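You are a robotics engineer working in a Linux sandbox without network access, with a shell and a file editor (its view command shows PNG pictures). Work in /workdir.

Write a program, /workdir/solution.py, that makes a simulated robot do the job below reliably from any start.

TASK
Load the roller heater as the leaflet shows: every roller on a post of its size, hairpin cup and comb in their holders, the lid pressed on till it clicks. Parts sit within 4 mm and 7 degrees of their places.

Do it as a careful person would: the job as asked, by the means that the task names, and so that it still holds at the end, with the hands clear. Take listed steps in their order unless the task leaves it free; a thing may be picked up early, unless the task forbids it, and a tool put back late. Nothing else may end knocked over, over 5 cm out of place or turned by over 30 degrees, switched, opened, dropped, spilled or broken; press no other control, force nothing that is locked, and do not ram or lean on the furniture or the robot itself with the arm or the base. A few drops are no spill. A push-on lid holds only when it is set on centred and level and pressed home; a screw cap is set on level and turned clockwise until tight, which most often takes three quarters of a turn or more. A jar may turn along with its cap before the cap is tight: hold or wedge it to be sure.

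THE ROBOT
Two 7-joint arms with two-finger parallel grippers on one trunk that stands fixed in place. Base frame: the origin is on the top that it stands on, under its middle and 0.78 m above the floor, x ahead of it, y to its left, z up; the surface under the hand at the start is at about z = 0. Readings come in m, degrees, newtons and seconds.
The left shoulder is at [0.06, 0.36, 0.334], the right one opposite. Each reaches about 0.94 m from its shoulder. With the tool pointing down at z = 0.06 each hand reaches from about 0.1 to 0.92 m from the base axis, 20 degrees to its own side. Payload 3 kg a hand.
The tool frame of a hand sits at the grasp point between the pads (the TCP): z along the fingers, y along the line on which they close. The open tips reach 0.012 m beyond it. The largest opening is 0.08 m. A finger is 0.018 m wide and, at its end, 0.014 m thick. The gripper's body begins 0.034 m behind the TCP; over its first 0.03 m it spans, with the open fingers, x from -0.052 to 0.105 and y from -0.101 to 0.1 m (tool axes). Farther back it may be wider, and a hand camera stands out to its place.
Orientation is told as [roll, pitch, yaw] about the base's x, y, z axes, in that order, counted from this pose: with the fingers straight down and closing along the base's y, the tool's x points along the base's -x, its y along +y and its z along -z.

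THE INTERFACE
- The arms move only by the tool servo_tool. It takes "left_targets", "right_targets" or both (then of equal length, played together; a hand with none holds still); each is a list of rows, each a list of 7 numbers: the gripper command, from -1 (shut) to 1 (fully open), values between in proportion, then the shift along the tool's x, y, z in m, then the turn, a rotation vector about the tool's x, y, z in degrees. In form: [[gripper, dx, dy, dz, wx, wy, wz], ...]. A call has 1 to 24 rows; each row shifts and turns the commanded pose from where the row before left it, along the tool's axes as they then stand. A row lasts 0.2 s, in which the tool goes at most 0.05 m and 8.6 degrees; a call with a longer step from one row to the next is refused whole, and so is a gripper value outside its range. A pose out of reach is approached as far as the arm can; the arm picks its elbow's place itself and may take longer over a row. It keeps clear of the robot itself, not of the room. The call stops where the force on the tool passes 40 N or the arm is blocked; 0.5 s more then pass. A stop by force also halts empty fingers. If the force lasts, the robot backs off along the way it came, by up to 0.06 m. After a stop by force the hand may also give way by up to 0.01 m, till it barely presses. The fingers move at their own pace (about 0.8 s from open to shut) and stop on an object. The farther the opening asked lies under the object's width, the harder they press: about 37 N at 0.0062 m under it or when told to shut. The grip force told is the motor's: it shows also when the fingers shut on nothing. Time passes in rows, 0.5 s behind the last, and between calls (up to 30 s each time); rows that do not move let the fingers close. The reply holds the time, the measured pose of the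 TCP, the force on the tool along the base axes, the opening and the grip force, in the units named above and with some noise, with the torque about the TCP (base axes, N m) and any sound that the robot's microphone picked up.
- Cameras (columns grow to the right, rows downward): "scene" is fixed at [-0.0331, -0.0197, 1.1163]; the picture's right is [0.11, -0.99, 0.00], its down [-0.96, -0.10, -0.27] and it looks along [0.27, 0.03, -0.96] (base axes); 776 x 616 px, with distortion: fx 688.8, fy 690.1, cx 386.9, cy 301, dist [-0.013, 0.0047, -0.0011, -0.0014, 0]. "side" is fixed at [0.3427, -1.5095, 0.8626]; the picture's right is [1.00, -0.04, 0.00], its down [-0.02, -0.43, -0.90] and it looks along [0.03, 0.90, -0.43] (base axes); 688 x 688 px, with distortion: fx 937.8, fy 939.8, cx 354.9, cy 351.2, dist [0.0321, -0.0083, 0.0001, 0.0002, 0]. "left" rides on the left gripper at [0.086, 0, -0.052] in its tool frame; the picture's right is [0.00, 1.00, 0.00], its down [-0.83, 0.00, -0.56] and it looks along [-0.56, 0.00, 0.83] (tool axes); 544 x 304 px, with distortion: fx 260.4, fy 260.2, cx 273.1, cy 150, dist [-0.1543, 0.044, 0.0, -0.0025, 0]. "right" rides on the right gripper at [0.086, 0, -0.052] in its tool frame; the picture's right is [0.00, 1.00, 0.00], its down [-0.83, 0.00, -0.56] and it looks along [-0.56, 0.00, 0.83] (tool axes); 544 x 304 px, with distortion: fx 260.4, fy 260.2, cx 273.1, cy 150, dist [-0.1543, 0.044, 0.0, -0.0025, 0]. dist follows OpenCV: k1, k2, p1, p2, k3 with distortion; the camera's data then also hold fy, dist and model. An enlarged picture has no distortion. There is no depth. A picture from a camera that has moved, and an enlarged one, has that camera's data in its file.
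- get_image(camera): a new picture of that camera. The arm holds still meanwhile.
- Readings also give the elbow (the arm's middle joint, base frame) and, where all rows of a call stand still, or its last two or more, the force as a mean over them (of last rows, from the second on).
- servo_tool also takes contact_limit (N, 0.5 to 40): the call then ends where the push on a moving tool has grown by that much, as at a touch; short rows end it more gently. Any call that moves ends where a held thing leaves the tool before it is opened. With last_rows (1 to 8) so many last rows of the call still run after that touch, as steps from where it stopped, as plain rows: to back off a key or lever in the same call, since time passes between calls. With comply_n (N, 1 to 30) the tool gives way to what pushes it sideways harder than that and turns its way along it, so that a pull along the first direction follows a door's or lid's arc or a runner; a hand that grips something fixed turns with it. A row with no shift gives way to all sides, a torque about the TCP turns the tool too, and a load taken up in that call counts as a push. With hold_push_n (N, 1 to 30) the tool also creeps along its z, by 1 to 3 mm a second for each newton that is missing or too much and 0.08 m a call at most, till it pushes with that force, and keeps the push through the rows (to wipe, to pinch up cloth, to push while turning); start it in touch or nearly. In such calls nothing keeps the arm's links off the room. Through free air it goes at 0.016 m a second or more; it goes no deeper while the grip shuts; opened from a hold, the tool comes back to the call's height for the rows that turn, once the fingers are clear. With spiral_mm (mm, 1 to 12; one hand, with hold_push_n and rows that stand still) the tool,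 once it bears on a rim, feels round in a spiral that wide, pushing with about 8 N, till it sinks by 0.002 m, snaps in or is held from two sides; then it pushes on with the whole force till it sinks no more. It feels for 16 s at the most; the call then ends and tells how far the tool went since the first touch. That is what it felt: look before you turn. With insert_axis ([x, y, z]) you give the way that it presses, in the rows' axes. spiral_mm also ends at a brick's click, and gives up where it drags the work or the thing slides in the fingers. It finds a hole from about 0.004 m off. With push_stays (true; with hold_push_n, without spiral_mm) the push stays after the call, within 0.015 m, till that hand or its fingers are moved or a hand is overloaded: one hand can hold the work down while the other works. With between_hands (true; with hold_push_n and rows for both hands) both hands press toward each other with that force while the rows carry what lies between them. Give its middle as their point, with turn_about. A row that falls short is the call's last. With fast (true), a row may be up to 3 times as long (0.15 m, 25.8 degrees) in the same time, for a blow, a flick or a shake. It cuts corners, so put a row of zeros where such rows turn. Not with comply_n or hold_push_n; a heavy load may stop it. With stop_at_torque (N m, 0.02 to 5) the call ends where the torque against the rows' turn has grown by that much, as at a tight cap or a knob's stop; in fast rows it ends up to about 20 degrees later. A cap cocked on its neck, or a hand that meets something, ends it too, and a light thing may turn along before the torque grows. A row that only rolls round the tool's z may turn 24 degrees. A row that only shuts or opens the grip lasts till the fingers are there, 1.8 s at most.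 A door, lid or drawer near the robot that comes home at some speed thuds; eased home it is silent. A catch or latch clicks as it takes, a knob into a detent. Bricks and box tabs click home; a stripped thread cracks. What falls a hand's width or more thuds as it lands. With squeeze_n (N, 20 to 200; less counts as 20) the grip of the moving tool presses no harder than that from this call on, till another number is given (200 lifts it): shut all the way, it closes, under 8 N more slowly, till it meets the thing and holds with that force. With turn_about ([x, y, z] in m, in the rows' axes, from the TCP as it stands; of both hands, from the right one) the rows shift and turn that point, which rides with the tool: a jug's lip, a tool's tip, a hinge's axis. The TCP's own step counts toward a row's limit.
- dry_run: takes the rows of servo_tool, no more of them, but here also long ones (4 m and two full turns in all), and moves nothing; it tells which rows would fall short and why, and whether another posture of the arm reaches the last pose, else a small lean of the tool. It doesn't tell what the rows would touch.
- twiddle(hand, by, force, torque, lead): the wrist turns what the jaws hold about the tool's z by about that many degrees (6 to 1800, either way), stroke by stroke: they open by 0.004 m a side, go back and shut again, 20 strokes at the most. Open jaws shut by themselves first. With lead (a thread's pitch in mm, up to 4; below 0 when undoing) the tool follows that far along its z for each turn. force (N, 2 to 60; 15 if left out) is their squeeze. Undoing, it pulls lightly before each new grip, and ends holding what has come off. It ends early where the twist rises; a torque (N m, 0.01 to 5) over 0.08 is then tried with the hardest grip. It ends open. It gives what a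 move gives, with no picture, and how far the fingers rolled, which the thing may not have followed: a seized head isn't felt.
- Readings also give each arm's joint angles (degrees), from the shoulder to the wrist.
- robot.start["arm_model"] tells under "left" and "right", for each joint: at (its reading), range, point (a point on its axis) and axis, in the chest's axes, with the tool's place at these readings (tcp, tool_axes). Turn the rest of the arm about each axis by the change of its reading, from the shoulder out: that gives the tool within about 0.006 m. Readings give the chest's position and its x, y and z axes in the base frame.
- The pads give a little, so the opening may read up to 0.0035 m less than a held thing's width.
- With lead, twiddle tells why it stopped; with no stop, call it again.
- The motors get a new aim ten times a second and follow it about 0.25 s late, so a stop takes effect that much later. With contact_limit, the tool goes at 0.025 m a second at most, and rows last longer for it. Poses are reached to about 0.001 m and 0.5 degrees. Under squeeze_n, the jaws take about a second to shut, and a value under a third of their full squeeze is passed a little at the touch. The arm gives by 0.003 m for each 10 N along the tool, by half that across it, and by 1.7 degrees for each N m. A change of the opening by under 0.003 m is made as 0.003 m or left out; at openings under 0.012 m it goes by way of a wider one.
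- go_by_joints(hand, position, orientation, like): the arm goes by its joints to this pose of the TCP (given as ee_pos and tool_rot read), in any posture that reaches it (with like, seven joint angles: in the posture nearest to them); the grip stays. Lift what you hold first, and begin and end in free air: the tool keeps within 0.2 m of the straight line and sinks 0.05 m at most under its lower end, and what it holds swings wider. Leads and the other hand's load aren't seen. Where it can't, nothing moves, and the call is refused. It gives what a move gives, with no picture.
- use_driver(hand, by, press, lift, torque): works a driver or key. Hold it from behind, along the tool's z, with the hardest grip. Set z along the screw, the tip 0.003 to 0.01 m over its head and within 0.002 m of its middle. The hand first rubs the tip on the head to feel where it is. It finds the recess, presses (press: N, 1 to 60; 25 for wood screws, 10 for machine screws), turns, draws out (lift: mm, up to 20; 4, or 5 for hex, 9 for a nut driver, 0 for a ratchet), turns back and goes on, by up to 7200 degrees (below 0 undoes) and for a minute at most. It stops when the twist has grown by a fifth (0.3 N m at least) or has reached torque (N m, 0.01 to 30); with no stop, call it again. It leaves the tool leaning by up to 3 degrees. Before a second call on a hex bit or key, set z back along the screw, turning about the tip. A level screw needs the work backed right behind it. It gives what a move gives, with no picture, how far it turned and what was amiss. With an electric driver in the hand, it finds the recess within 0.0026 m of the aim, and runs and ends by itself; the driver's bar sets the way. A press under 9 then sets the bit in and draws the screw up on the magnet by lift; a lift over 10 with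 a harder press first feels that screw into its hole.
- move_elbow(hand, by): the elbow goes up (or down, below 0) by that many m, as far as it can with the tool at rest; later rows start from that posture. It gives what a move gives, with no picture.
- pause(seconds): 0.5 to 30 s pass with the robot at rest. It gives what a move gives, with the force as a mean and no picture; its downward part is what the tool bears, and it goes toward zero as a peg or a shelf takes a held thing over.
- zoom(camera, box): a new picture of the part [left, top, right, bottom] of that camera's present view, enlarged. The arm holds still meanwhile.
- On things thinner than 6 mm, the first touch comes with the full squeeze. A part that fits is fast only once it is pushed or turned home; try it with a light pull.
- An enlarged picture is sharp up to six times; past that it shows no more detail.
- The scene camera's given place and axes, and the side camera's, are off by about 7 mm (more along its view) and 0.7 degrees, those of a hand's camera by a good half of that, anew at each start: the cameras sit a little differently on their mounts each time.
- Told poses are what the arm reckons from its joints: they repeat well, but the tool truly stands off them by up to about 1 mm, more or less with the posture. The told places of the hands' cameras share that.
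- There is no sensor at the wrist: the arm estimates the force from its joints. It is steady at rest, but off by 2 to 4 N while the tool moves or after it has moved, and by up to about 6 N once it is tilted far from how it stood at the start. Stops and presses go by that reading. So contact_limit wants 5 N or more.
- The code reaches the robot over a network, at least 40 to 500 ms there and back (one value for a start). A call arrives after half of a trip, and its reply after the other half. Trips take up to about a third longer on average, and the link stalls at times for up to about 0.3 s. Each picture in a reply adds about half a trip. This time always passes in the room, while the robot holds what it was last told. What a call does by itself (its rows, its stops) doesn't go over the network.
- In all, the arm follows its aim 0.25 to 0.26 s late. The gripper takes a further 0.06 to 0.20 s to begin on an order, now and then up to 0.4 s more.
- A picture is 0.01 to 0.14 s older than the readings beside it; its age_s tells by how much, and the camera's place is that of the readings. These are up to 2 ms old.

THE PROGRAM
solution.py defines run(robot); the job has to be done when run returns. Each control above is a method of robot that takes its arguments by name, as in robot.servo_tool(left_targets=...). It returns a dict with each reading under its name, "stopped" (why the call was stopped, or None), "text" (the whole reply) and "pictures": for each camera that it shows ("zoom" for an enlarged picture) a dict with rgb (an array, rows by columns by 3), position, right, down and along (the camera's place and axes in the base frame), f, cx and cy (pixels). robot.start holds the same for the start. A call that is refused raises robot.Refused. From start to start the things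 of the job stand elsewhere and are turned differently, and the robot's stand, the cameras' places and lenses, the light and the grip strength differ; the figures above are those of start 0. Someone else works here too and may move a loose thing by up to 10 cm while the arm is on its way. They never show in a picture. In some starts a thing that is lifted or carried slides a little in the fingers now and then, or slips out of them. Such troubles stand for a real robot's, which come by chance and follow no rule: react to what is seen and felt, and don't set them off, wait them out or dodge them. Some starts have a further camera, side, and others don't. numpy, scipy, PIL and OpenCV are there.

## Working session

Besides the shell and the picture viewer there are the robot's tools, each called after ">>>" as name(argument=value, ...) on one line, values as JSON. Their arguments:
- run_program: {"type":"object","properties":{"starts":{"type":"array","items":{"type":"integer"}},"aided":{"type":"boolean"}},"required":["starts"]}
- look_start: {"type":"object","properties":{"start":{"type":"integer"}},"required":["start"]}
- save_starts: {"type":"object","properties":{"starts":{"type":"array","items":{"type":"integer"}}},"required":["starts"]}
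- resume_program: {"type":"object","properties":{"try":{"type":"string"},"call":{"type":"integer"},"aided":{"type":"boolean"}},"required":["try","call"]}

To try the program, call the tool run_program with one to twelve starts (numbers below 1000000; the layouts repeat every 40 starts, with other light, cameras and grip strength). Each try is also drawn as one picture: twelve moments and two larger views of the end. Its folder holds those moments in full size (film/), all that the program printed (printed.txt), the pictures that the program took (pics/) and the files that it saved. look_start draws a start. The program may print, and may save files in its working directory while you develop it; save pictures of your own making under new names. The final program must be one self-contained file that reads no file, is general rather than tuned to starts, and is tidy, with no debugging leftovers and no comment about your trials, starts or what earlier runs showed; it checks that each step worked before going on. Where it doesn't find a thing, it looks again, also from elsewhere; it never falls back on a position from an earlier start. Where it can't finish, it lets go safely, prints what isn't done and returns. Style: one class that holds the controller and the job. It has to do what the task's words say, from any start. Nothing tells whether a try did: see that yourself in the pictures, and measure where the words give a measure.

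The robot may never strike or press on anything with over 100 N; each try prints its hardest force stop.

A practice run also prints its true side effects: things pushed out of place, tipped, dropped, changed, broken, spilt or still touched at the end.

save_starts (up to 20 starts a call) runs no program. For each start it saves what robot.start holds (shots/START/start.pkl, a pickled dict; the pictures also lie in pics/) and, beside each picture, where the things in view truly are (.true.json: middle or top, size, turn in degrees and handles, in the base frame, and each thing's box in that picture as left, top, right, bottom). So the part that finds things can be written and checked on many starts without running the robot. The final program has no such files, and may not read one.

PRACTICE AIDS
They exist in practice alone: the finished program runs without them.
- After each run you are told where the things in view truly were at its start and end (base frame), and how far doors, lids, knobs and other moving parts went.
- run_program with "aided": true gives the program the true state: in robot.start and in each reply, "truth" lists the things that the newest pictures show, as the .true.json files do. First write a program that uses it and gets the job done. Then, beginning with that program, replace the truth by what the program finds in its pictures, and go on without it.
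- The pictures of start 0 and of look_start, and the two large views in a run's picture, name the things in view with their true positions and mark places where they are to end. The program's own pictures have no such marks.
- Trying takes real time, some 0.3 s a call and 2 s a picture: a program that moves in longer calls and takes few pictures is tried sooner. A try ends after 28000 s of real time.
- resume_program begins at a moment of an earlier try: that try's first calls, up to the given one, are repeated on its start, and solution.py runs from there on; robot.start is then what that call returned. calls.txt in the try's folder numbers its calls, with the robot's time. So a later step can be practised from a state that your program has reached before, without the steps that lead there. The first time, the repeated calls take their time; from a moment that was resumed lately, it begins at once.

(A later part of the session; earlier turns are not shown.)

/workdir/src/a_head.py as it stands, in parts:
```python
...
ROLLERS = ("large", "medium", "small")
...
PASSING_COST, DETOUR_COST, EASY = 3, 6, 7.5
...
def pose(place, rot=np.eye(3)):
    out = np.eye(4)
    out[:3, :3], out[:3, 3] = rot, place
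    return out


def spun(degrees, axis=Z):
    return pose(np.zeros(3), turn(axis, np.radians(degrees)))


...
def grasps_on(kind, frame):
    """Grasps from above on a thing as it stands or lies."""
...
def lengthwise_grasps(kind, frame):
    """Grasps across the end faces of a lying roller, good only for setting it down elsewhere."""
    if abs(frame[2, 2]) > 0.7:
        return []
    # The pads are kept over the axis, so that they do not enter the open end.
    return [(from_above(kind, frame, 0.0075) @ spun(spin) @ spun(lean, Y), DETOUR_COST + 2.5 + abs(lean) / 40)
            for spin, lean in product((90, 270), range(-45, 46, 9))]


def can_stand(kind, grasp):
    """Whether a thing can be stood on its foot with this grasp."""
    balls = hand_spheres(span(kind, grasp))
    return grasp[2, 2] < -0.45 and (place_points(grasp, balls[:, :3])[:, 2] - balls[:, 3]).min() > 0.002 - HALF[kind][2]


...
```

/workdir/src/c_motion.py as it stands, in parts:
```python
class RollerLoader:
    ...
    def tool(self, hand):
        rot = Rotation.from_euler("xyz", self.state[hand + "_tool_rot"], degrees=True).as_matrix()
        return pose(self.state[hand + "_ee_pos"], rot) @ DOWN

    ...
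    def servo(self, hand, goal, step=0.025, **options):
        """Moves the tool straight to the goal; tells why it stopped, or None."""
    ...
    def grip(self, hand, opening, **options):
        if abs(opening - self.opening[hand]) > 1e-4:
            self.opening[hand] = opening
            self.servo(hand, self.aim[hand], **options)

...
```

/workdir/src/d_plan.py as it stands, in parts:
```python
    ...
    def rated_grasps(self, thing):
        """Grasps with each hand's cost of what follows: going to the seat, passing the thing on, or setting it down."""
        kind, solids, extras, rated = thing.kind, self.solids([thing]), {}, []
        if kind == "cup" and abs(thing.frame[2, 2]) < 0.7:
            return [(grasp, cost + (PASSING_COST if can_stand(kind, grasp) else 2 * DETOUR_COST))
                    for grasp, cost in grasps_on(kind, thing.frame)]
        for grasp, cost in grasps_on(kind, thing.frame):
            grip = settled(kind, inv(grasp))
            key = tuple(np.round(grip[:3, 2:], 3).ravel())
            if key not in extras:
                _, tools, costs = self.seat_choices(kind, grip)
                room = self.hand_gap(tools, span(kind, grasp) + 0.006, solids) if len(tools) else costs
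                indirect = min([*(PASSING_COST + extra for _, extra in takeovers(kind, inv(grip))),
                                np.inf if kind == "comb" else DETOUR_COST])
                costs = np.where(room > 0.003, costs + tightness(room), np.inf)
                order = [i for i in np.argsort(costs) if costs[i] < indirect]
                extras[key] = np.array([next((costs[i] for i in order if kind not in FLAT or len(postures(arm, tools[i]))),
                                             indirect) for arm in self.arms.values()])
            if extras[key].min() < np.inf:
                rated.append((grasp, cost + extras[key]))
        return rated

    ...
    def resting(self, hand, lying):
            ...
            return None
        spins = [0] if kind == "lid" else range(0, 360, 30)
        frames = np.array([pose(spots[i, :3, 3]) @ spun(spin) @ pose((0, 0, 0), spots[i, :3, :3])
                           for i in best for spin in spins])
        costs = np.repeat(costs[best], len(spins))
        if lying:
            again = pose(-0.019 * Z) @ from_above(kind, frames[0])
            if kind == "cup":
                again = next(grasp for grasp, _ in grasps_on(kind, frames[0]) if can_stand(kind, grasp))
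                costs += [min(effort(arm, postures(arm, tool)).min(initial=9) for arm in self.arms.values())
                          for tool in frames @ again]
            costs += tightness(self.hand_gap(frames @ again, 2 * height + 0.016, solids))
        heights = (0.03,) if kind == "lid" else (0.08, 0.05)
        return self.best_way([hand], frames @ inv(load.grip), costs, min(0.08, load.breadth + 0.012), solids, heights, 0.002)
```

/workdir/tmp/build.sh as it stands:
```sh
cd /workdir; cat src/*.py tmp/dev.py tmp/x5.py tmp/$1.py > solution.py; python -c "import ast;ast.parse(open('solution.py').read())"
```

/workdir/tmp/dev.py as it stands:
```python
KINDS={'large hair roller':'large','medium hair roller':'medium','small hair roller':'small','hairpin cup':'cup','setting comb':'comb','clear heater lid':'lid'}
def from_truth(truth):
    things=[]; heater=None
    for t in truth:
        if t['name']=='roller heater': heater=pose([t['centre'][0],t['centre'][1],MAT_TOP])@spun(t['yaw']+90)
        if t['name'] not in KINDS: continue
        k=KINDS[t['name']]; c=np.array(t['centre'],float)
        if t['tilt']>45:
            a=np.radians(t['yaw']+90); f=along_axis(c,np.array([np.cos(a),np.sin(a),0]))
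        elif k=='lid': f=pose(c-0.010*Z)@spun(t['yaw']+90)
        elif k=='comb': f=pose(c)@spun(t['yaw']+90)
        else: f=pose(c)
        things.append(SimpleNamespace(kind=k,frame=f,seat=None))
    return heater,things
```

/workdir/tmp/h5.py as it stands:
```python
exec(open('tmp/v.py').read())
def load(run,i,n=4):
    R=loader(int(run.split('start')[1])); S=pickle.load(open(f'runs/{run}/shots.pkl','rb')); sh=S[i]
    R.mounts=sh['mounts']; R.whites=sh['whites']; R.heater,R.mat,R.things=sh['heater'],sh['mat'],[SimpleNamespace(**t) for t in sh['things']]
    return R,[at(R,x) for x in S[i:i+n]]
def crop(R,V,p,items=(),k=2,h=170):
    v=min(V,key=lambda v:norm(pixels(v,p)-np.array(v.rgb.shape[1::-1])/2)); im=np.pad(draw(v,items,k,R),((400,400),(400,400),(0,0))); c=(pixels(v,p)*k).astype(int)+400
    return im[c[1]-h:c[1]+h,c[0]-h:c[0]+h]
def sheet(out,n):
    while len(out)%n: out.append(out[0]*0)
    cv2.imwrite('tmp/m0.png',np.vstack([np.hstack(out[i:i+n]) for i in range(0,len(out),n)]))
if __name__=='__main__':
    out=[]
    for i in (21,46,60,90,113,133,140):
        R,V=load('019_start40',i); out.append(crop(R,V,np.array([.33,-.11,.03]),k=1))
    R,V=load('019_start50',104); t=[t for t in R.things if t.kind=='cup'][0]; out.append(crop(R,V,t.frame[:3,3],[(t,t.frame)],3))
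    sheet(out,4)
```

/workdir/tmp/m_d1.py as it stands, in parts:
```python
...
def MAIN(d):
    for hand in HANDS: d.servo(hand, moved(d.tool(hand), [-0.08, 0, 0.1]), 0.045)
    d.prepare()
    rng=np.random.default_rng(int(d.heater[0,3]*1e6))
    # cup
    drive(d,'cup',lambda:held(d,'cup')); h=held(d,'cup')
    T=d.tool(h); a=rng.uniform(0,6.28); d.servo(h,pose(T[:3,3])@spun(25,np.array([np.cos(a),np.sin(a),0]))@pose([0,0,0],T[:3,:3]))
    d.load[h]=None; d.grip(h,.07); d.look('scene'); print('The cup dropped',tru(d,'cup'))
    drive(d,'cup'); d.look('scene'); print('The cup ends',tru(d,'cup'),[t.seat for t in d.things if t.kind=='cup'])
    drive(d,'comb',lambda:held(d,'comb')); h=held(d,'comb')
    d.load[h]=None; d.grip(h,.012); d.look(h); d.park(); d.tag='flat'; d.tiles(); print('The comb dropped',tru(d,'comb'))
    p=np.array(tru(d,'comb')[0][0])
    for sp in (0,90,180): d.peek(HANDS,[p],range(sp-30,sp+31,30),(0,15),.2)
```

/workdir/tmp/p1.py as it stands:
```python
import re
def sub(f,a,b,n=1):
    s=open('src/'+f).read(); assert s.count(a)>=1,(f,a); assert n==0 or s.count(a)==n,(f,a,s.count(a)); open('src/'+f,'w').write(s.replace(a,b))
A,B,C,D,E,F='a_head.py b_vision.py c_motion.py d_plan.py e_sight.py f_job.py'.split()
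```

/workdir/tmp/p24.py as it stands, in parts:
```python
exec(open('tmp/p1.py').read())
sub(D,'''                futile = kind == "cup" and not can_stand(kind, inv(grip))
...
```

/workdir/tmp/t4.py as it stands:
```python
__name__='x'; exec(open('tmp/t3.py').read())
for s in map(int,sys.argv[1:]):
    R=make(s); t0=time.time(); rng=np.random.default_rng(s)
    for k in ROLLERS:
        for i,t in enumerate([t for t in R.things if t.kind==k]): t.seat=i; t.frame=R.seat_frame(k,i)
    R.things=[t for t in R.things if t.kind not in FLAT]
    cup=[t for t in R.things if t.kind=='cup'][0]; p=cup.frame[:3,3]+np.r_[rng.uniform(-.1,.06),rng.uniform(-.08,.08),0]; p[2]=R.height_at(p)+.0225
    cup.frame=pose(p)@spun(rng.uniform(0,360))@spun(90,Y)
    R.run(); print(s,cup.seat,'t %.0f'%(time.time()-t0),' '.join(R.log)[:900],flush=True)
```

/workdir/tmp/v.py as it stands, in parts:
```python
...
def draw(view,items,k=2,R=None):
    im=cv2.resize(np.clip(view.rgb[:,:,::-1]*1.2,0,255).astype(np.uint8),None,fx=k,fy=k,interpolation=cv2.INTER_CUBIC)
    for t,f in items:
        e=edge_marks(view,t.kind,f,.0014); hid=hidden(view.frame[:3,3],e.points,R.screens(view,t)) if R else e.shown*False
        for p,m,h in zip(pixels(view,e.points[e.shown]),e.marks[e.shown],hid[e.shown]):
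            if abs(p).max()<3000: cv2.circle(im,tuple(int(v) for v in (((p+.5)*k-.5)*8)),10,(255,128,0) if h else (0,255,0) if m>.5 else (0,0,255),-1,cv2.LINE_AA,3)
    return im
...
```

```bash
cd /workdir; cat > tmp/p25.py <<'E'
exec(open('tmp/p1.py').read())
sub(D,"else 2 * DETOUR_COST))","else PASSING_COST + DETOUR_COST))")
sub(D,'''                again = next(grasp for grasp, _ in grasps_on(kind, frames[0]) if can_stand(kind, grasp))
''','''                again = min((choice for choice in grasps_on(kind, frames[0]) if can_stand(kind, choice[0])),
                            key=lambda choice: choice[1] - choice[0][2, 3])[0]
''')
sub(A,'''    if abs(frame[2, 2]) > 0.7:
        return []
    # The pads''','''    if kind not in ROLLERS or abs(frame[2, 2]) > 0.7:
        return []
    # The pads''')
E
python tmp/p25.py; (OMP_NUM_THREADS=1 timeout 550 python tmp/t4.py 2 3 4 8 9 10 14 17 19 20 21 22 2>&1 | grep -v "^Not loaded" > tmp/o1.txt &  OMP_NUM_THREADS=1 timeout 550 python tmp/t4.py $(seq 23 35) 2>&1 | grep -v "^Not loaded" > tmp/o2.txt; wait); cat tmp/o1.txt tmp/o2.txt | grep -v "lean 0 | seat"
```

```text
2 0 t 13 
  cup [ 0.346 -0.281] LY  l c10.3 gap 19 room 57 lean 0 off [-0.001  0.    -0.011] | SETDOWN [ 0.375 -0.24   0.036] 
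  cup [ 0.375 -0.24 ] LY  l c4.8 gap 22 room 88 lean 27 off [-0.001 -0.     0.011] | SETDOWN [ 0.33  -0.24   0.036] 
3 0 t 12 
  cup [ 0.315 -0.286] LY  l c10.3 gap 19 room 41 lean 0 off [-0.001  0.    -0.011] | SETDOWN [ 0.342 -0.235  0.036] 
  cup [ 0.342 -0.235] LY  l c4.8 gap 22 room 85 lean 27 off [-0.001 -0.     0.011] | SETDOWN [ 0.327 -0.235  0.036] 
4 0 t 15 
  cup [ 0.394 -0.289] LY  r c10.0 gap 19 room 86 lean 0 off [-0.001  0.     0.011] | SETDOWN [ 0.388 -0.282  0.036] 
  cup [ 0.388 -0.282] LY  l c4.8 gap 22 room 51 lean 27 off [-0.001  0.     0.011] | SETDOWN [ 0.343 -0.282  0.036] 
8 0 t 5 
  cup [ 0.364 -0.162] LY  l c9.7 gap 2 room 34 lean 36 off [-0.001  0.    -0.007] | SETDOWN [ 0.337 -0.151  0.036] 
9 0 t 10 
  cup [ 0.443 -0.333] LY  r c10.0 gap 14 room 85 lean 9 off [-0.001  0.    -0.011] | SETDOWN [ 0.435 -0.31   0.036] 
  cup [ 0.435 -0.31 ] LY  l c4.8 gap 22 room 71 lean 27 off [-0.001 -0.     0.011] | SETDOWN [ 0.45  -0.31   0.036] 
10 0 t 12 
  cup [ 0.457 -0.296] LY  r c10.0 gap 19 room 68 lean 0 off [-0.001  0.    -0.011] | SETDOWN [ 0.435 -0.24   0.036] 
  cup [ 0.435 -0.24 ] LY  l c4.7 gap 22 room 64 lean 27 off [-0.001  0.     0.011] | SETDOWN [ 0.435 -0.22   0.036] 
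14 0 t 13 
  cup [ 0.395 -0.314] LY  l c10.2 gap 19 room 58 lean 0 off [-0.001  0.    -0.011] | SETDOWN [ 0.41  -0.285  0.036] 
  cup [ 0.41  -0.285] LY  l c4.8 gap 22 room 58 lean 27 off [-0.001 -0.     0.011] | SETDOWN [ 0.38  -0.283  0.036] 
17 0 t 10 
  cup [ 0.439 -0.303] LY  r c14.9 gap 5 room 87 lean 15 off [-0.009 -0.002 -0.011] | SETDOWN [ 0.435 -0.26   0.036] 
  cup [ 0.435 -0.26 ] LY  l c4.7 gap 22 room 77 lean 27 off [-0.001 -0.     0.011] | SETDOWN [ 0.435 -0.2    0.036] 
19 0 t 5 
  cup [ 0.371 -0.181] LY  l c8.4 gap 4 room 41 lean 36 off [-0.001  0.    -0.007] | SETDOWN [ 0.3   -0.16   0.036] 
20 0 t 5 
  cup [ 0.349 -0.255] LY  l c5.3 gap 18 room 97 lean 27 off [-0.001  0.     0.011] | SETDOWN [ 0.345 -0.26   0.036] 
21 0 t 4 
  cup [ 0.379 -0.282] LY  r c9.1 gap 12 room 20 lean 38 off [-0.004  0.001 -0.007] | SETDOWN [ 0.385 -0.29   0.036] 
22 0 t 6 
  cup [ 0.313 -0.347] LY  l c7.0 gap 13 room 51 lean 29 off [-0.004  0.001  0.011] | SETDOWN [ 0.31  -0.31   0.036] 
23 0 t 7 
  cup [ 0.366 -0.315] LY  l c5.3 gap 18 room 67 lean 27 off [-0.001  0.     0.011] | SETDOWN [ 0.326 -0.309  0.036] 
24 0 t 11 
  cup [ 0.357 -0.364] LY  r c10.4 gap 18 room 98 lean 9 off [-0.001  0.    -0.011] | SETDOWN [ 0.39  -0.36   0.036] 
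  cup [ 0.39 -0.36] LY  l c5.1 gap 22 room 26 lean 27 off [-0.001 -0.     0.011] | SETDOWN [ 0.39  -0.36   0.036] 
25 0 t 6 
  cup [ 0.33  -0.329] LY  l c5.1 gap 18 room 38 lean 27 off [-0.001  0.     0.011] | SETDOWN [ 0.315 -0.26   0.036] 
26 0 t 3 
  cup [ 0.383 -0.391] LY  r c7.2 gap 13 room 100 lean 29 off [-0.004  0.001  0.011] | SETDOWN [ 0.36  -0.36   0.036] 
27 0 t 4 
  cup [ 0.416 -0.379] LY  r c6.8 gap 18 room 74 lean 27 off [-0.001  0.     0.011] | SETDOWN [ 0.36  -0.36   0.036] 
28 0 t 6 
  cup [ 0.44  -0.137] LY  r c5.6 gap 18 room 68 lean 27 off [-0.001  0.     0.011] | SETDOWN [ 0.435 -0.15   0.036] 
29 0 t 6 
  cup [ 0.312 -0.248] LY  l c7.3 gap 18 room 8 lean 27 off [-0.001  0.     0.011] | SETDOWN [ 0.315 -0.24   0.036] 
30 0 t 6 
  cup [ 0.342 -0.36 ] LY  l c5.4 gap 18 room 89 lean 27 off [-0.001  0.     0.011] | SETDOWN [ 0.33  -0.34   0.036] 
31 0 t 13 
  cup [ 0.456 -0.311] LY  l c10.6 gap 12 room 64 lean 9 off [-0.001  0.    -0.011] | SETDOWN [ 0.428 -0.233  0.036] 
  cup [ 0.428 -0.233] LY  l c4.7 gap 22 room 73 lean 27 off [-0.001 -0.     0.011] | SETDOWN [ 0.413 -0.233  0.036] 
32 0 t 6 
  cup [ 0.33  -0.237] LY  l c5.2 gap 18 room 66 lean 27 off [-0.001  0.     0.011] | SETDOWN [ 0.3   -0.22   0.036] 
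33 0 t 3 
  cup [ 0.375 -0.238] LY  r c5.5 gap 18 room 70 lean 27 off [-0.001  0.     0.011] | SETDOWN [ 0.375 -0.24   0.036] 
34 0 t 5 
  cup [ 0.308 -0.184] LY  l c6.1 gap 9 room 57 lean 36 off [-0.001  0.    -0.007] | SETDOWN [ 0.303 -0.175  0.036] 
35 0 t 3 
  cup [ 0.358 -0.356] LY  r c6.4 gap 9 room 58 lean 36 off [-0.001  0.    -0.007] | SETDOWN [ 0.36  -0.36   0.036] 
```

```bash
cd /workdir; cat > tmp/h21.py <<'E'
__name__='x'; exec(open('tmp/h5.py').read())
out=[]
for run in ('026_start37','026_start38'):
    S=pickle.load(open(f'runs/{run}/shots.pkl','rb')); R,V=load(run,len(S)-3,3)
    out+=[draw(v,[],1,R) for v in V]
sheet(out,3)
E
python tmp/h21.py
```

```text
(no output)
```

View /workdir/tmp/m0.png

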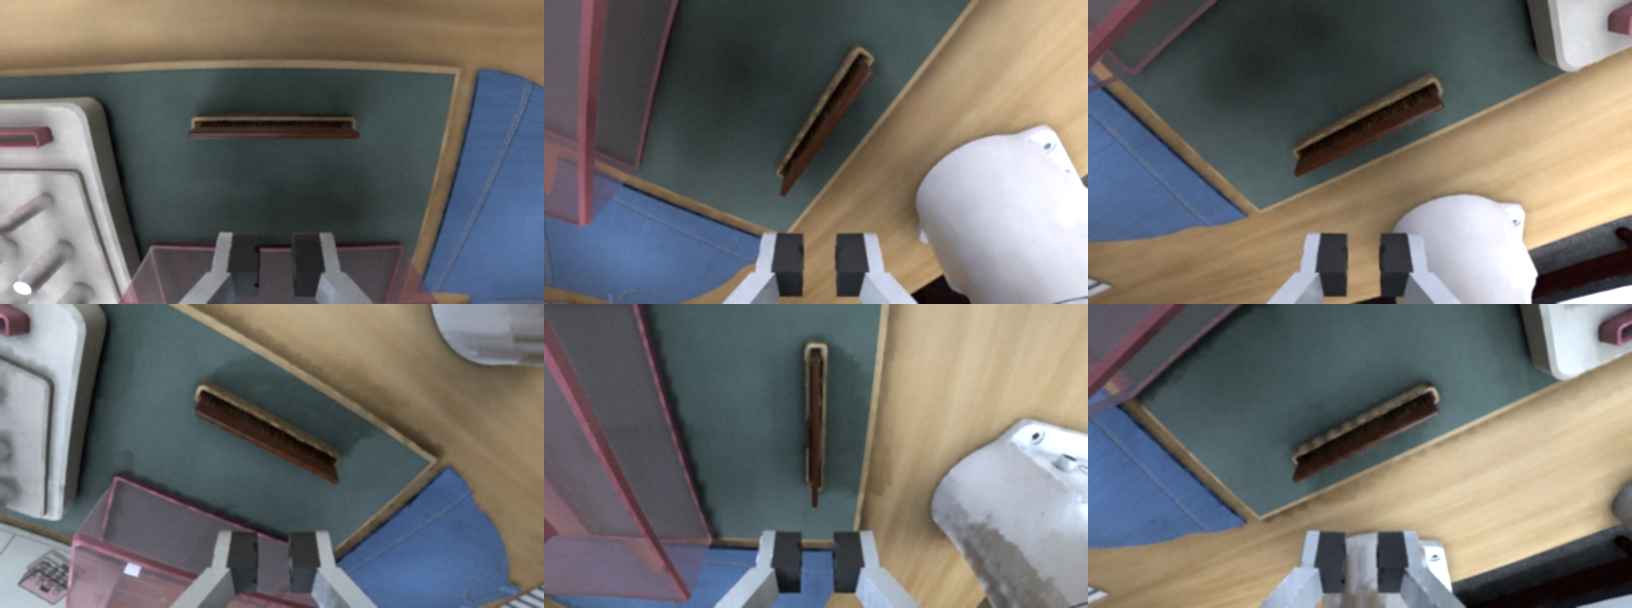

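```bash
cd /workdir; python - <<'E'
s=open('tmp/m_d1.py').read()
s=s.replace("    d.load[h]=None; d.grip(h,.012);","""    f=d.tool(h)@d.load[h].grip; g=d.load[h].grip; piv=pose(d.tool(h)[:3,3],f[:3,:3])
    d.servo(h,piv@pose([rng.uniform(-.005,.005),rng.uniform(-.004,.004),0])@spun(rng.uniform(-25,25),X)@spun(rng.uniform(-3,3),Y)@inv(piv)@d.tool(h))
    d.load[h]=None; d.grip(h,.012);""").replace("range(sp-30,sp+31,30),(0,15),.2)","range(sp-30,sp+31,30),(15,0),.2)").replace("for sp in (0,90,180)","for sp in (0,90)")
open('tmp/m_d1.py','w').write(s)
E
sh tmp/build.sh m_d1
```

```text
(no output)
```

>>> run_program(starts=[36,38,39,0,3,7], aided=true)

```text
start 36: the program ran to its end; ended at 228 s after 164 calls; force stops 0; side effects: none; picture: runs/027_start36/film.png
truly, at the start (base frame, m): roller heater middle [0.331, 0.001, 0.052], turned -92.0 degrees; large hair roller middle [0.235, -0.335, 0.04], turned -92.0 degrees; large hair roller middle [0.312, -0.193, 0.04], turned -92.0 degrees; large hair roller middle [0.381, -0.267, 0.04], turned -92.0 degrees; large hair roller middle [0.456, -0.198, 0.04], turned -92.0 degrees; medium hair roller middle [0.24, -0.191, 0.04], turned -92.0 degrees; medium hair roller middle [0.307, -0.337, 0.04], turned -92.0 degrees; medium hair roller middle [0.453, -0.27, 0.04], turned -92.0 degrees; small hair roller middle [0.271, -0.419, 0.04], turned 2.0 degrees; small hair roller middle [0.309, -0.265, 0.04], turned -92.0 degrees; small hair roller middle [0.384, -0.196, 0.04], turned -92.0 degrees; hairpin cup middle [0.379, -0.339, 0.032], turned -92.0 degrees; setting comb middle [0.256, 0.284, 0.029], turned -92.0 degrees; clear heater lid middle [0.402, 0.301, 0.062], turned -92.0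 degrees; leaflet middle [0.66, -0.01, 0.133], turned -90.0 degrees; iron heat dial middle [0.495, -0.535, 0.085], turned to 0.0 degrees (shut 0.0, open 270.0)
truly, at the end (base frame, m): roller heater middle [0.331, 0.001, 0.052], turned -92.0 degrees; large hair roller middle [0.235, -0.335, 0.04], turned -92.0 degrees; large hair roller middle [0.312, -0.193, 0.04], turned -92.0 degrees; large hair roller middle [0.381, -0.267, 0.04], turned -92.0 degrees; large hair roller middle [0.456, -0.198, 0.04], turned -92.0 degrees; medium hair roller middle [0.24, -0.191, 0.04], turned -92.0 degrees; medium hair roller middle [0.303, -0.336, 0.04], turned -95.0 degrees; medium hair roller middle [0.453, -0.27, 0.04], turned -92.0 degrees; small hair roller middle [0.271, -0.419, 0.04], turned 2.0 degrees; small hair roller middle [0.309, -0.265, 0.04], turned -92.0 degrees; small hair roller middle [0.384, -0.196, 0.04], turned -92.0 degrees; hairpin cup middle [0.355, -0.455, 0.025], turned 117.0 degrees; setting comb middle [0.228, 0.283, 0.018], turned -90.0 degrees; clear heater lid middle [0.465, 0.313, 0.061], turned -92.0 degrees; green felt board middle [0.361, 0.0, 0.011], turned -92.0 degrees
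truly, parts that move: iron heat dial turns from 0 (shut) to 270 (open) degrees: 0 at the start, 0 to 0 on the way, 0 at the end
The cup dropped [([0.351, -0.437, 0.031], 99.0, 90)]
Setback: no way to take the cup part
Setback: no way to take the cup part
Setback: no way to take the cup part
Setback: no way to take the cup part
Setback: no way to take the cup part
Setback: no way to take the cup part
Setback: no way to take the cup part
Setback: no way to take the cup part
Setback: no way to take the cup part
Setback: no way to take the cup part
Setback: no way to take the cup part
Setback: no way to take the cup part
Setback: no way to take the cup part
Setback: no way to take the cup part
The cup ends [([0.355, -0.455, 0.025], 117.0, 91)] [None]
The comb dropped [([0.228, 0.283, 0.018], -90.0, 107)]

start 38: the program ran to its end; ended at 244 s after 131 calls; force stops 0; side effects: none; picture: runs/027_start38/film.png
truly, at the start (base frame, m): roller heater middle [0.345, -0.01, 0.052], turned -90.0 degrees; large hair roller middle [0.26, -0.349, 0.04], turned -90.0 degrees; large hair roller middle [0.332, -0.205, 0.04], turned -90.0 degrees; large hair roller middle [0.404, -0.277, 0.04], turned -90.0 degrees; large hair roller middle [0.476, -0.205, 0.04], turned -90.0 degrees; medium hair roller middle [0.17, -0.226, 0.016], turned -85.0 degrees; medium hair roller middle [0.164, -0.07, 0.016], turned 89.0 degrees; medium hair roller middle [0.476, -0.277, 0.04], turned -90.0 degrees; small hair roller middle [0.327, -0.431, 0.04], turned 68.0 degrees; small hair roller middle [0.332, -0.277, 0.04], turned -90.0 degrees; small hair roller middle [0.445, -0.438, 0.04], turned 43.0 degrees; hairpin cup middle [0.404, -0.349, 0.032], turned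 -90.0 degrees; setting comb middle [0.26, 0.27, 0.029], turned -90.0 degrees; clear heater lid middle [0.405, 0.292, 0.062], turned -90.0 degrees; leaflet middle [0.66, -0.01, 0.133], turned -90.0 degrees; iron heat dial middle [0.495, -0.535, 0.085], turned to 0.0 degrees (shut 0.0, open 270.0)
truly, at the end (base frame, m): roller heater middle [0.345, -0.01, 0.052], turned -90.0 degrees; large hair roller middle [0.26, -0.349, 0.04], turned -90.0 degrees; large hair roller middle [0.332, -0.205, 0.04], turned -90.0 degrees; large hair roller middle [0.403, -0.266, 0.04], turned -96.0 degrees; large hair roller middle [0.476, -0.205, 0.04], turned -90.0 degrees; medium hair roller middle [0.17, -0.226, 0.016], turned -85.0 degrees; medium hair roller middle [0.164, -0.07, 0.016], turned 89.0 degrees; medium hair roller middle [0.476, -0.277, 0.04], turned -90.0 degrees; small hair roller middle [0.327, -0.431, 0.04], turned 68.0 degrees; small hair roller middle [0.332, -0.277, 0.04], turned -90.0 degrees; small hair roller middle [0.445, -0.438, 0.04], turned 43.0 degrees; hairpin cup middle [0.338, -0.096, 0.073], turned -120.0 degrees; setting comb middle [0.26, 0.272, 0.035], turned -90.0 degrees; clear heater lid middle [0.466, 0.304, 0.061], turned -90.0 degrees; green felt board middle [0.375, -0.01, 0.011], turned -90.0 degrees; denim shorts middle [0.5, 0.641, 0.003], its own corners (two of the hem, then the upper outer ends) [[0.21, 0.451, 0.002], [0.79, 0.451, 0.002], [0.688, 0.819, 0.003], [0.313, 0.819, 0.006]], the middle of its top edge [0.5, 0.819, 0.002], 100% lying open
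truly, parts that move: iron heat dial turns from 0 (shut) to 270 (open) degrees: 0 at the start, 0 to 0 on the way, 0 at the end
The cup dropped [([0.409, -0.328, 0.032], -106.0, 0)]
The cup ends [([0.338, -0.096, 0.073], -120.0, 0)] [0]
The comb dropped [([0.26, 0.272, 0.035], -90.0, 6)]

start 39: the program ran to its end; ended at 391 s after 231 calls; force stops 0; side effects: none; picture: runs/027_start39/film.png
truly, at the start (base frame, m): roller heater middle [0.345, 0.09, 0.052], turned -90.0 degrees; large hair roller middle [0.26, -0.249, 0.04], turned -90.0 degrees; large hair roller middle [0.332, -0.105, 0.04], turned -90.0 degrees; large hair roller middle [0.404, -0.177, 0.04], turned -90.0 degrees; large hair roller middle [0.476, -0.105, 0.04], turned -90.0 degrees; medium hair roller middle [0.26, -0.105, 0.04], turned -90.0 degrees; medium hair roller middle [0.411, -0.343, 0.04], turned -128.0 degrees; medium hair roller middle [0.476, -0.177, 0.04], turned -90.0 degrees; small hair roller middle [0.26, -0.177, 0.04], turned -90.0 degrees; small hair roller middle [0.196, -0.018, 0.031], turned -32.0 degrees; small hair roller middle [0.198, 0.152, 0.031], turned -24.0 degrees; hairpin cup middle [0.404, -0.249, 0.032], turned -90.0 degrees; setting comb middle [0.26, 0.37, 0.029], turned -90.0 degrees; clear heater lid middle [0.405, 0.392, 0.062], turned -90.0 degrees; iron heat dial middle [0.495, -0.435, 0.085], turned to 0.0 degrees (shut 0.0, open 270.0); leaflet middle [0.66, 0.09, 0.133], turned -90.0 degrees
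truly, at the end (base frame, m): roller heater middle [0.345, 0.09, 0.052], turned -90.0 degrees; large hair roller middle [0.26, -0.249, 0.04], turned -90.0 degrees; large hair roller middle [0.332, -0.105, 0.04], turned -90.0 degrees; large hair roller middle [0.464, -0.282, 0.04], turned -60.0 degrees; large hair roller middle [0.476, -0.105, 0.04], turned -90.0 degrees; medium hair roller middle [0.26, -0.105, 0.04], turned -90.0 degrees; medium hair roller middle [0.411, -0.343, 0.04], turned -128.0 degrees; medium hair roller middle [0.476, -0.177, 0.04], turned -90.0 degrees; small hair roller middle [0.259, -0.177, 0.04], turned -89.0 degrees; small hair roller middle [0.196, -0.018, 0.031], turned -32.0 degrees; small hair roller middle [0.198, 0.152, 0.031], turned -24.0 degrees; hairpin cup middle [0.337, 0.003, 0.073], turned 110.0 degrees; setting comb middle [0.282, 0.358, 0.018], turned -90.0 degrees; clear heater lid middle [0.463, 0.377, 0.062], turned -90.0 degrees; green felt board middle [0.375, 0.09, 0.011], turned -90.0 degrees
truly, parts that move: iron heat dial turns from 0 (shut) to 270 (open) degrees: 0 at the start, 0 to 0 on the way, 0 at the end; case lid turns from 0 (shut) to 102 (open) degrees: 102 at the start, 102 to 102 on the way, 102 at the end
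The cup dropped [([0.36, -0.21, 0.032], -132.0, 90)]
The cup ends [([0.337, 0.003, 0.073], 110.0, 0)] [0]
The comb dropped [([0.282, 0.358, 0.018], -90.0, 110)]

start 0: the program ran to its end; ended at 378 s after 213 calls; force stops 0; side effects: none; picture: runs/027_start0/film.png
truly, at the start (base frame, m): roller heater middle [0.343, 0.102, 0.052], turned -89.0 degrees; large hair roller middle [0.265, -0.239, 0.04], turned -89.0 degrees; large hair roller middle [0.334, -0.093, 0.04], turned -89.0 degrees; large hair roller middle [0.407, -0.164, 0.04], turned -89.0 degrees; large hair roller middle [0.478, -0.091, 0.04], turned -89.0 degrees; medium hair roller middle [0.173, -0.178, 0.016], turned 92.0 degrees; medium hair roller middle [0.222, -0.328, 0.04], turned -114.0 degrees; medium hair roller middle [0.479, -0.162, 0.04], turned -89.0 degrees; small hair roller middle [0.174, -0.24, 0.012], turned -88.0 degrees; small hair roller middle [0.335, -0.165, 0.04], turned -89.0 degrees; small hair roller middle [0.406, -0.092, 0.04], turned -89.0 degrees; hairpin cup middle [0.409, -0.236, 0.032], turned -89.0 degrees; setting comb middle [0.252, 0.38, 0.029], turned -89.0 degrees; clear heater lid middle [0.397, 0.405, 0.062], turned -89.0 degrees; leaflet middle [0.66, 0.09, 0.133], turned -90.0 degrees; iron heat dial middle [0.495, -0.435, 0.085], turned to 0.0 degrees (shut 0.0, open 270.0)
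truly, at the end (base frame, m): roller heater middle [0.343, 0.102, 0.052], turned -89.0 degrees; large hair roller middle [0.265, -0.239, 0.04], turned -89.0 degrees; large hair roller middle [0.334, -0.093, 0.04], turned -89.0 degrees; large hair roller middle [0.407, -0.164, 0.04], turned -89.0 degrees; large hair roller middle [0.478, -0.091, 0.04], turned -89.0 degrees; medium hair roller middle [0.173, -0.178, 0.016], turned 92.0 degrees; medium hair roller middle [0.222, -0.328, 0.04], turned -114.0 degrees; medium hair roller middle [0.479, -0.162, 0.04], turned -89.0 degrees; small hair roller middle [0.174, -0.24, 0.012], turned -88.0 degrees; small hair roller middle [0.335, -0.165, 0.04], turned -89.0 degrees; small hair roller middle [0.406, -0.092, 0.04], turned -89.0 degrees; hairpin cup middle [0.337, 0.015, 0.073], turned 139.0 degrees; setting comb middle [0.249, 0.388, 0.035], turned -89.0 degrees; clear heater lid middle [0.459, 0.394, 0.062], turned -89.0 degrees; green felt board middle [0.373, 0.102, 0.011], turned -89.0 degrees; denim shorts middle [0.5, 0.741, 0.003], its own corners (two of the hem, then the upper outer ends) [[0.21, 0.551, 0.002], [0.79, 0.551, 0.002], [0.688, 0.919, 0.003], [0.313, 0.919, 0.005]], the middle of its top edge [0.5, 0.919, 0.002], 100% lying open
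truly, parts that move: iron heat dial turns from 0 (shut) to 270 (open) degrees: 0 at the start, 0 to 0 on the way, 0 at the end; case lid turns from 0 (shut) to 102 (open) degrees: 102 at the start, 102 to 102 on the way, 102 at the end
The cup dropped [([0.422, -0.252, 0.032], -97.0, 0)]
Setback: the cup part slipped out of the right hand
Setback: the cup part slipped out of the left hand
The cup ends [([0.337, 0.015, 0.073], 139.0, 0)] [0]
The comb dropped [([0.249, 0.388, 0.035], -89.0, 12)]

start 3: the program ran to its end; ended at 504 s after 251 calls; force stops 0; side effects: hr lid is still touched; picture: runs/027_start3/film.png
truly, at the start (base frame, m): roller heater middle [0.342, 0.095, 0.052], turned -90.0 degrees; large hair roller middle [0.257, -0.244, 0.04], turned -90.0 degrees; large hair roller middle [0.329, -0.1, 0.04], turned -90.0 degrees; large hair roller middle [0.401, -0.172, 0.04], turned -90.0 degrees; large hair roller middle [0.473, -0.1, 0.04], turned -90.0 degrees; medium hair roller middle [0.172, -0.051, 0.016], turned 92.0 degrees; medium hair roller middle [0.229, -0.335, 0.04], turned 160.0 degrees; medium hair roller middle [0.473, -0.172, 0.04], turned -90.0 degrees; small hair roller middle [0.321, -0.342, 0.04], turned 57.0 degrees; small hair roller middle [0.176, -0.253, 0.012], turned -88.0 degrees; small hair roller middle [0.401, -0.1, 0.04], turned -90.0 degrees; hairpin cup middle [0.401, -0.244, 0.032], turned -90.0 degrees; setting comb middle [0.257, 0.375, 0.029], turned -90.0 degrees; clear heater lid middle [0.402, 0.397, 0.062], turned -90.0 degrees; iron heat dial middle [0.495, -0.435, 0.085], turned to 0.0 degrees (shut 0.0, open 270.0); leaflet middle [0.66, 0.09, 0.133], turned -90.0 degrees
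truly, at the end (base frame, m): roller heater middle [0.342, 0.095, 0.052], turned -90.0 degrees; large hair roller middle [0.257, -0.244, 0.04], turned -90.0 degrees; large hair roller middle [0.329, -0.1, 0.04], turned -90.0 degrees; large hair roller middle [0.401, -0.172, 0.04], turned -90.0 degrees; large hair roller middle [0.473, -0.1, 0.04], turned -90.0 degrees; medium hair roller middle [0.172, -0.051, 0.016], turned 92.0 degrees; medium hair roller middle [0.229, -0.335, 0.04], turned 160.0 degrees; medium hair roller middle [0.473, -0.172, 0.04], turned -90.0 degrees; small hair roller middle [0.321, -0.342, 0.04], turned 57.0 degrees; small hair roller middle [0.176, -0.253, 0.012], turned -88.0 degrees; small hair roller middle [0.401, -0.1, 0.04], turned -90.0 degrees; hairpin cup middle [0.264, -0.152, 0.032], turned -120.0 degrees; setting comb middle [0.257, 0.375, 0.029], turned -90.0 degrees; clear heater lid middle [0.401, 0.397, 0.179], turned -90.0 degrees; green felt board middle [0.372, 0.095, 0.011], turned -90.0 degrees; case lid middle [0.639, -0.8, 0.282], turned to 102.0 degrees (shut 0.0, open 102.0)
truly, parts that move: iron heat dial turns from 0 (shut) to 270 (open) degrees: 0 at the start, 0 to 0 on the way, 0 at the end; case lid turns from 0 (shut) to 102 (open) degrees: 102 at the start, 102 to 102 on the way, 102 at the end
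The cup dropped [([0.421, -0.305, 0.032], -153.0, 90)]
Setback: something near the cup part has been moved
The cup ends [([0.387, -0.293, 0.142], -150.0, 90)] [None]
Setback: no free place for the lid part
Setback: no free place for the lid part
Setback: no free place for the lid part
Setback: no free place for the lid part
Setback: no free place for the lid part
Setback: no free place for the lid part
Setback: no free place for the lid part
Setback: no free place for the lid part
Setback: no free place for the lid part
Setback: no free place for the lid part
Setback: no free place for the lid part
Setback: no free place for the lid part
Traceback (most recent call last):
TypeError: unsupported operand type(s) for +: 'NoneType' and 'str'

start 7: the program ran to its end; ended at 510 s after 249 calls; force stops 0; side effects: none; picture: runs/027_start7/film.png
truly, at the start (base frame, m): roller heater middle [0.345, 0.09, 0.052], turned -90.0 degrees; large hair roller middle [0.26, -0.249, 0.04], turned -90.0 degrees; large hair roller middle [0.332, -0.105, 0.04], turned -90.0 degrees; large hair roller middle [0.404, -0.177, 0.04], turned -90.0 degrees; large hair roller middle [0.476, -0.105, 0.04], turned -90.0 degrees; medium hair roller middle [0.26, -0.105, 0.04], turned -90.0 degrees; medium hair roller middle [0.172, -0.159, 0.016], turned 80.0 degrees; medium hair roller middle [0.476, -0.177, 0.04], turned -90.0 degrees; small hair roller middle [0.26, -0.177, 0.04], turned -90.0 degrees; small hair roller middle [0.195, -0.298, 0.031], turned 8.0 degrees; small hair roller middle [0.404, -0.105, 0.04], turned -90.0 degrees; hairpin cup middle [0.404, -0.249, 0.032], turned -90.0 degrees; setting comb middle [0.26, 0.37, 0.029], turned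 -90.0 degrees; clear heater lid middle [0.405, 0.392, 0.062], turned -90.0 degrees; leaflet middle [0.66, 0.09, 0.133], turned -90.0 degrees; iron heat dial middle [0.495, -0.435, 0.085], turned to 0.0 degrees (shut 0.0, open 270.0)
truly, at the end (base frame, m): roller heater middle [0.345, 0.09, 0.052], turned -90.0 degrees; large hair roller middle [0.26, -0.249, 0.04], turned -90.0 degrees; large hair roller middle [0.332, -0.105, 0.04], turned -90.0 degrees; large hair roller middle [0.404, -0.177, 0.04], turned -90.0 degrees; large hair roller middle [0.476, -0.105, 0.04], turned -90.0 degrees; medium hair roller middle [0.26, -0.105, 0.04], turned -90.0 degrees; medium hair roller middle [0.172, -0.159, 0.016], turned 80.0 degrees; medium hair roller middle [0.476, -0.177, 0.04], turned -90.0 degrees; small hair roller middle [0.26, -0.177, 0.04], turned -90.0 degrees; small hair roller middle [0.195, -0.298, 0.031], turned 8.0 degrees; small hair roller middle [0.404, -0.105, 0.04], turned -90.0 degrees; hairpin cup middle [0.267, 0.481, 0.032], turned -122.0 degrees; setting comb middle [0.271, 0.371, 0.033], turned -90.0 degrees; clear heater lid middle [0.462, 0.382, 0.062], turned -90.0 degrees; green felt board middle [0.375, 0.09, 0.011], turned -90.0 degrees
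truly, parts that move: iron heat dial turns from 0 (shut) to 270 (open) degrees: 0 at the start, 0 to 0 on the way, 0 at the end; case lid turns from 0 (shut) to 102 (open) degrees: 102 at the start, 102 to 102 on the way, 102 at the end
The cup dropped [([0.447, -0.301, 0.032], -139.0, 90)]
The cup ends [([0.267, 0.481, 0.032], -122.0, 0)] [None]
The comb dropped [([0.271, 0.371, 0.033], -90.0, 37)]
```

```bash
cd /workdir; for s in 36 3 7; do echo == $s; grep -vE "^  #|SNAP|SURVEY" runs/027_start$s/log.txt | cut -c1-150 | uniq | head -48; done; cat > tmp/h21.py <<'E'
__name__='x'; exec(open('tmp/h5.py').read())
out=[]
for s in (36,39,7,38,0):
    run=f'027_start{s}'
    S=pickle.load(open(f'runs/{run}/shots.pkl','rb')); R,V=load(run,len(S)-6,6)
    p=np.array([t['centre'] for t in S[-1]['truth'] if 'comb' in t['name']][0])
    out+=[crop(R,[v for v in V if v.camera=='scene'],p,[],2,190)]+[crop(R,[v],p,[],2,190) for v in V[-2:]]
sheet(out,6)
E
python tmp/h21.py
```

```text
== 36
CALIB 9 [0.3312 0.0017 0.009 ] [ 0.0001 -0.0002 -2.2187] mat [0.0282 0.0031 0.    ] {'scene': array([1.0195, 1.0001, 0.9804]), 'right': array([1.0698,
TAKE cup [ 0.3768 -0.339   0.032 ]  right 2.2 0.0094 
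  SIGHT cup moved [1.6 0.5 0.2] err [-0.6  0.5  0.2] [1. 1.]
  SIGHT cup moved [-0.2  0.1  0.3] err [-0.8  0.6  0.5] [0.95 1.  ]
The cup dropped [([0.351, -0.437, 0.031], 99.0, 90)]
  GONE cup [ 0.3782 -0.3384  0.0325] None 0.0 err [ 23.2 116.6   7.5]
Setback: no way to take the cup part
The cup ends [([0.355, -0.455, 0.025], 117.0, 91)] [None]
TAKE lid [0.4027 0.3008 0.0514]  left 5.1 0.0872 aside
  SIGHT lid moved [-1.  -1.2  0.2] err [-0.3 -1.4 -0.5] [0.92 0.74]
  SIGHT lid moved [0.  0.2 0.5] err [-0.3 -1.2  0. ] [0.93 0.63]
SETDOWN
TAKE comb [0.2578 0.2839 0.0292]  right 2.1 0.0243 
  SIGHT comb moved [-2.3  0.1 -0. ] err [-0.4 -0.   0.2] [1. 1.]
  SIGHT comb moved [ 0.3 -0.   0. ] err [-0.2 -0.   0.2] [0.98 1.  ]
The comb dropped [([0.228, 0.283, 0.018], -90.0, 107)]
== 3
CALIB 10 [0.3417 0.0953 0.009 ] [ 0.0001 -0.0001  0.308 ] mat [ 0.028  0.002 -0.   ] {'scene': array([1.0154, 0.9993, 0.9853]), 'right': array([1.0088
TAKE cup [ 0.4029 -0.2434  0.032 ]  right 0.8 0.0169 
  SIGHT cup moved [-1.9 -0.1  0.2] err [0.  0.5 0.2] [1. 1.]
  SIGHT cup moved [-0.1 -0.1  0.2] err [-0.1  0.4  0.4] [1. 1.]
The cup dropped [([0.421, -0.305, 0.032], -153.0, 90)]
  GONE cup [ 0.4009 -0.2436  0.0324] None 0.0 err [-20.1  61.4   0.4]
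TAKE cup [ 0.4238 -0.305   0.0315] lying right 11.5 0.0105 
  SIGHT cup moved [-3.1  0.5  0. ] err [-0.3  0.4 -0.5] [1. 1.]
  SIGHT cup moved [ 0.1 -0.   0. ] err [-0.3  0.4 -0.5] [1. 1.]
SETDOWN
TAKE cup [ 0.3594 -0.2338  0.0315] lying left 7.1 0.0084 
  SIGHT cup moved [-1.1  0.6  0. ] err [ 2.3  0.8 -0.5] [1. 1.]
  SIGHT cup moved [0.2 0.  0. ] err [ 2.4  0.8 -0.5] [0.83 1.  ]
SETDOWN
  GONE cup [ 0.4021 -0.2923  0.0315] None 0.1375309244253263 err [-14.9 -10.3  -0.5]
TAKE cup [ 0.4197 -0.2823  0.0315] lying left 7.9 0.0072 
  SIGHT cup moved [-2.  -1.8  0. ] err [ 0.7 -2.  -0.5] [1. 1.]
  SIGHT cup moved [ 0.2 -0.1  0. ] err [ 0.9 -2.2 -0.5] [1. 1.]
SETDOWN
TAKE cup [ 0.3337 -0.2797  0.0315] lying left 5.9 0.0097 
  GONE small [ 0.3268 -0.3454  0.0317] None 0.4459620936816673 err [ 5.8 -3.4 -8.3]
Setback: something near the cup part has been moved
TAKE cup [ 0.3338 -0.2798  0.0315] lying right 6.1 0.0097 
  SIGHT cup moved [-2.3  0.1 -0. ] err [-0.5 -0.6 -0.5] [1. 1.]
  SIGHT cup moved [-0.3 -0.1  0. ] err [-0.9 -0.8 -0.5] [0.97 1.  ]
SETDOWN
  REFUSED right [0.3963705992299217, -0.2823024027914555, 0.11276846813906138] go_by_joints was refused: it found no way there; nothing moved
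TAKE cup [ 0.4048 -0.2913  0.0315] lying right 6.2 0.0132 
  SIGHT cup moved [-3.8 -0.1 -0. ] err [-1.  -0.4  0.5] [1. 1.]
  SIGHT cup moved [ 0.3 -0.   0. ] err [-0.7 -0.5  0.5] [1. 1.]
SETDOWN
TAKE cup [ 0.3433 -0.2318  0.0315] lying left 6.9 0.0074 
  SIGHT cup moved [-1.6  0.2  0. ] err [-0.3  1.4  0.5] [1. 1.]
  SIGHT cup moved [-0.2  0.1  0. ] err [-0.6  1.5  0.5] [0.98 1.  ]
SETDOWN
TAKE cup [ 0.3893 -0.2927  0.0315] lying left 4.9 0.0146 
  SIGHT cup moved [-1.8 -1.2  0. ] err [ 0.5 -0.9  0.5] [1. 1.]
  SIGHT cup moved [ 0.1 -0.1  0. ] err [ 0.6 -1.   0.5] [1. 1.]
The cup ends [([0.387, -0.293, 0.142], -150.0, 90)] [None]
SETDOWN
TAKE lid [0.3975 0.3969 0.0564]  left 8.3 0.0919 aside
  SIGHT lid moved [ 3.8 -1.3 -4.7] err [-0.8 -1.4 -0.3] [0.98 0.74]
  SIGHT lid moved [-0.2  0.4  1. ] err [-1.  -1.   0.7] [0.97 0.6 ]
SETDOWN
Setback: no free place for the lid part
SETDOWN
Setback: no free place for the lid part
SETDOWN
== 7
CALIB 10 [0.3447 0.0896 0.009 ] [-0.0001 -0.0001  0.1743] mat [0.0281 0.0024 0.    ] {'scene': array([1.018 , 0.9922, 0.9898]), 'right': array([1.0385
TAKE cup [ 0.4048 -0.2491  0.032 ]  right 0.7 0.0175 
  SIGHT cup moved [-1.1  0.3  0.3] err [-0.3  0.3  0.3] [1. 1.]
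  SIGHT cup moved [ 0.3 -0.2 -0. ] err [0.  0.1 0.3] [1. 1.]
The cup dropped [([0.447, -0.301, 0.032], -139.0, 90)]
  GONE cup [ 0.404  -0.2489  0.0323] None 0.0 err [-43.   52.1   0.3]
TAKE cup [ 0.4483 -0.3014  0.0315] lying left 11.3 0.0124 
  SIGHT cup moved [-2.9  1.   0. ] err [-1.6  0.5 -0.5] [1. 1.]
  SIGHT cup moved [-0.2  0.   0. ] err [-1.8  0.5 -0.5] [1. 1.]
SETDOWN
TAKE cup [ 0.3758 -0.2779  0.0315] lying left 8.9 0.004 
  SIGHT cup moved [-2.3 -0.4  0. ] err [-0.5 -1.3 -0.5] [1.   0.47]
  SIGHT cup moved [ 0.4 -0.   0. ] err [-0.1 -1.4 -0.5] [1. 1.]
SETDOWN
TAKE cup [ 0.3463 -0.278   0.0315] lying right 6.4 0.0095 
  SIGHT cup moved [-2.9  0.5  0. ] err [-2.6 -0.5 -0.5] [1.   0.59]
  SIGHT cup moved [0.3 0.1 0. ] err [-2.4 -0.4 -0.5] [0.95 1.  ]
SETDOWN
TAKE cup [ 0.3905 -0.2965  0.0315] lying right 6.4 0.0143 
  SIGHT cup moved [-1.3 -0.6  0. ] err [ 0.2 -1.1 -0.5] [1. 1.]
  SIGHT cup moved [-0.  -0.1  0. ] err [ 0.1 -1.2 -0.5] [1. 1.]
SETDOWN
TAKE cup [ 0.4009 -0.2997  0.0315] lying left 4.8 0.0179 
  SIGHT cup moved [-2.2 -0.4  0. ] err [-0.2 -1.1 -0.5] [1. 1.]
  SIGHT cup moved [ 0.3 -0.3  0. ] err [ 0.1 -1.4 -0.5] [1. 1.]
SETDOWN
TAKE cup [ 0.3449 -0.2764  0.0315] lying left 6.3 0.0094 
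  SIGHT cup moved [-2.3  0.1  0. ] err [-1.4 -0.3 -0.5] [1.   0.59]
  SIGHT cup moved [-0.  -0.1  0. ] err [-1.4 -0.4 -0.5] [0.93 1.  ]
SETDOWN
TAKE lid [0.4044 0.3922 0.0489]  left 8.3 0.0863 aside
  SIGHT lid moved [0.2 0.3 2.9] err [-0.4  0.5 -0.2] [1.   0.74]
  SIGHT lid moved [ 0.1 -0.2  0.5] err [-0.3  0.4  0.3] [0.96 0.63]
SETDOWN
The cup ends [([0.267, 0.481, 0.032], -122.0, 0)] [None]
TAKE comb [0.2588 0.3686 0.0289]  right 6.0 0.0069 
  SIGHT comb moved [1.5 0.  0. ] err [ 0.3 -1.4 -0. ] [0.88 1.  ]
  SIGHT comb moved [ 0.2  0.  -0.1] err [ 0.5 -1.4 -0.1] [0.74 1.  ]
The comb dropped [([0.271, 0.371, 0.033], -90.0, 37)]
```

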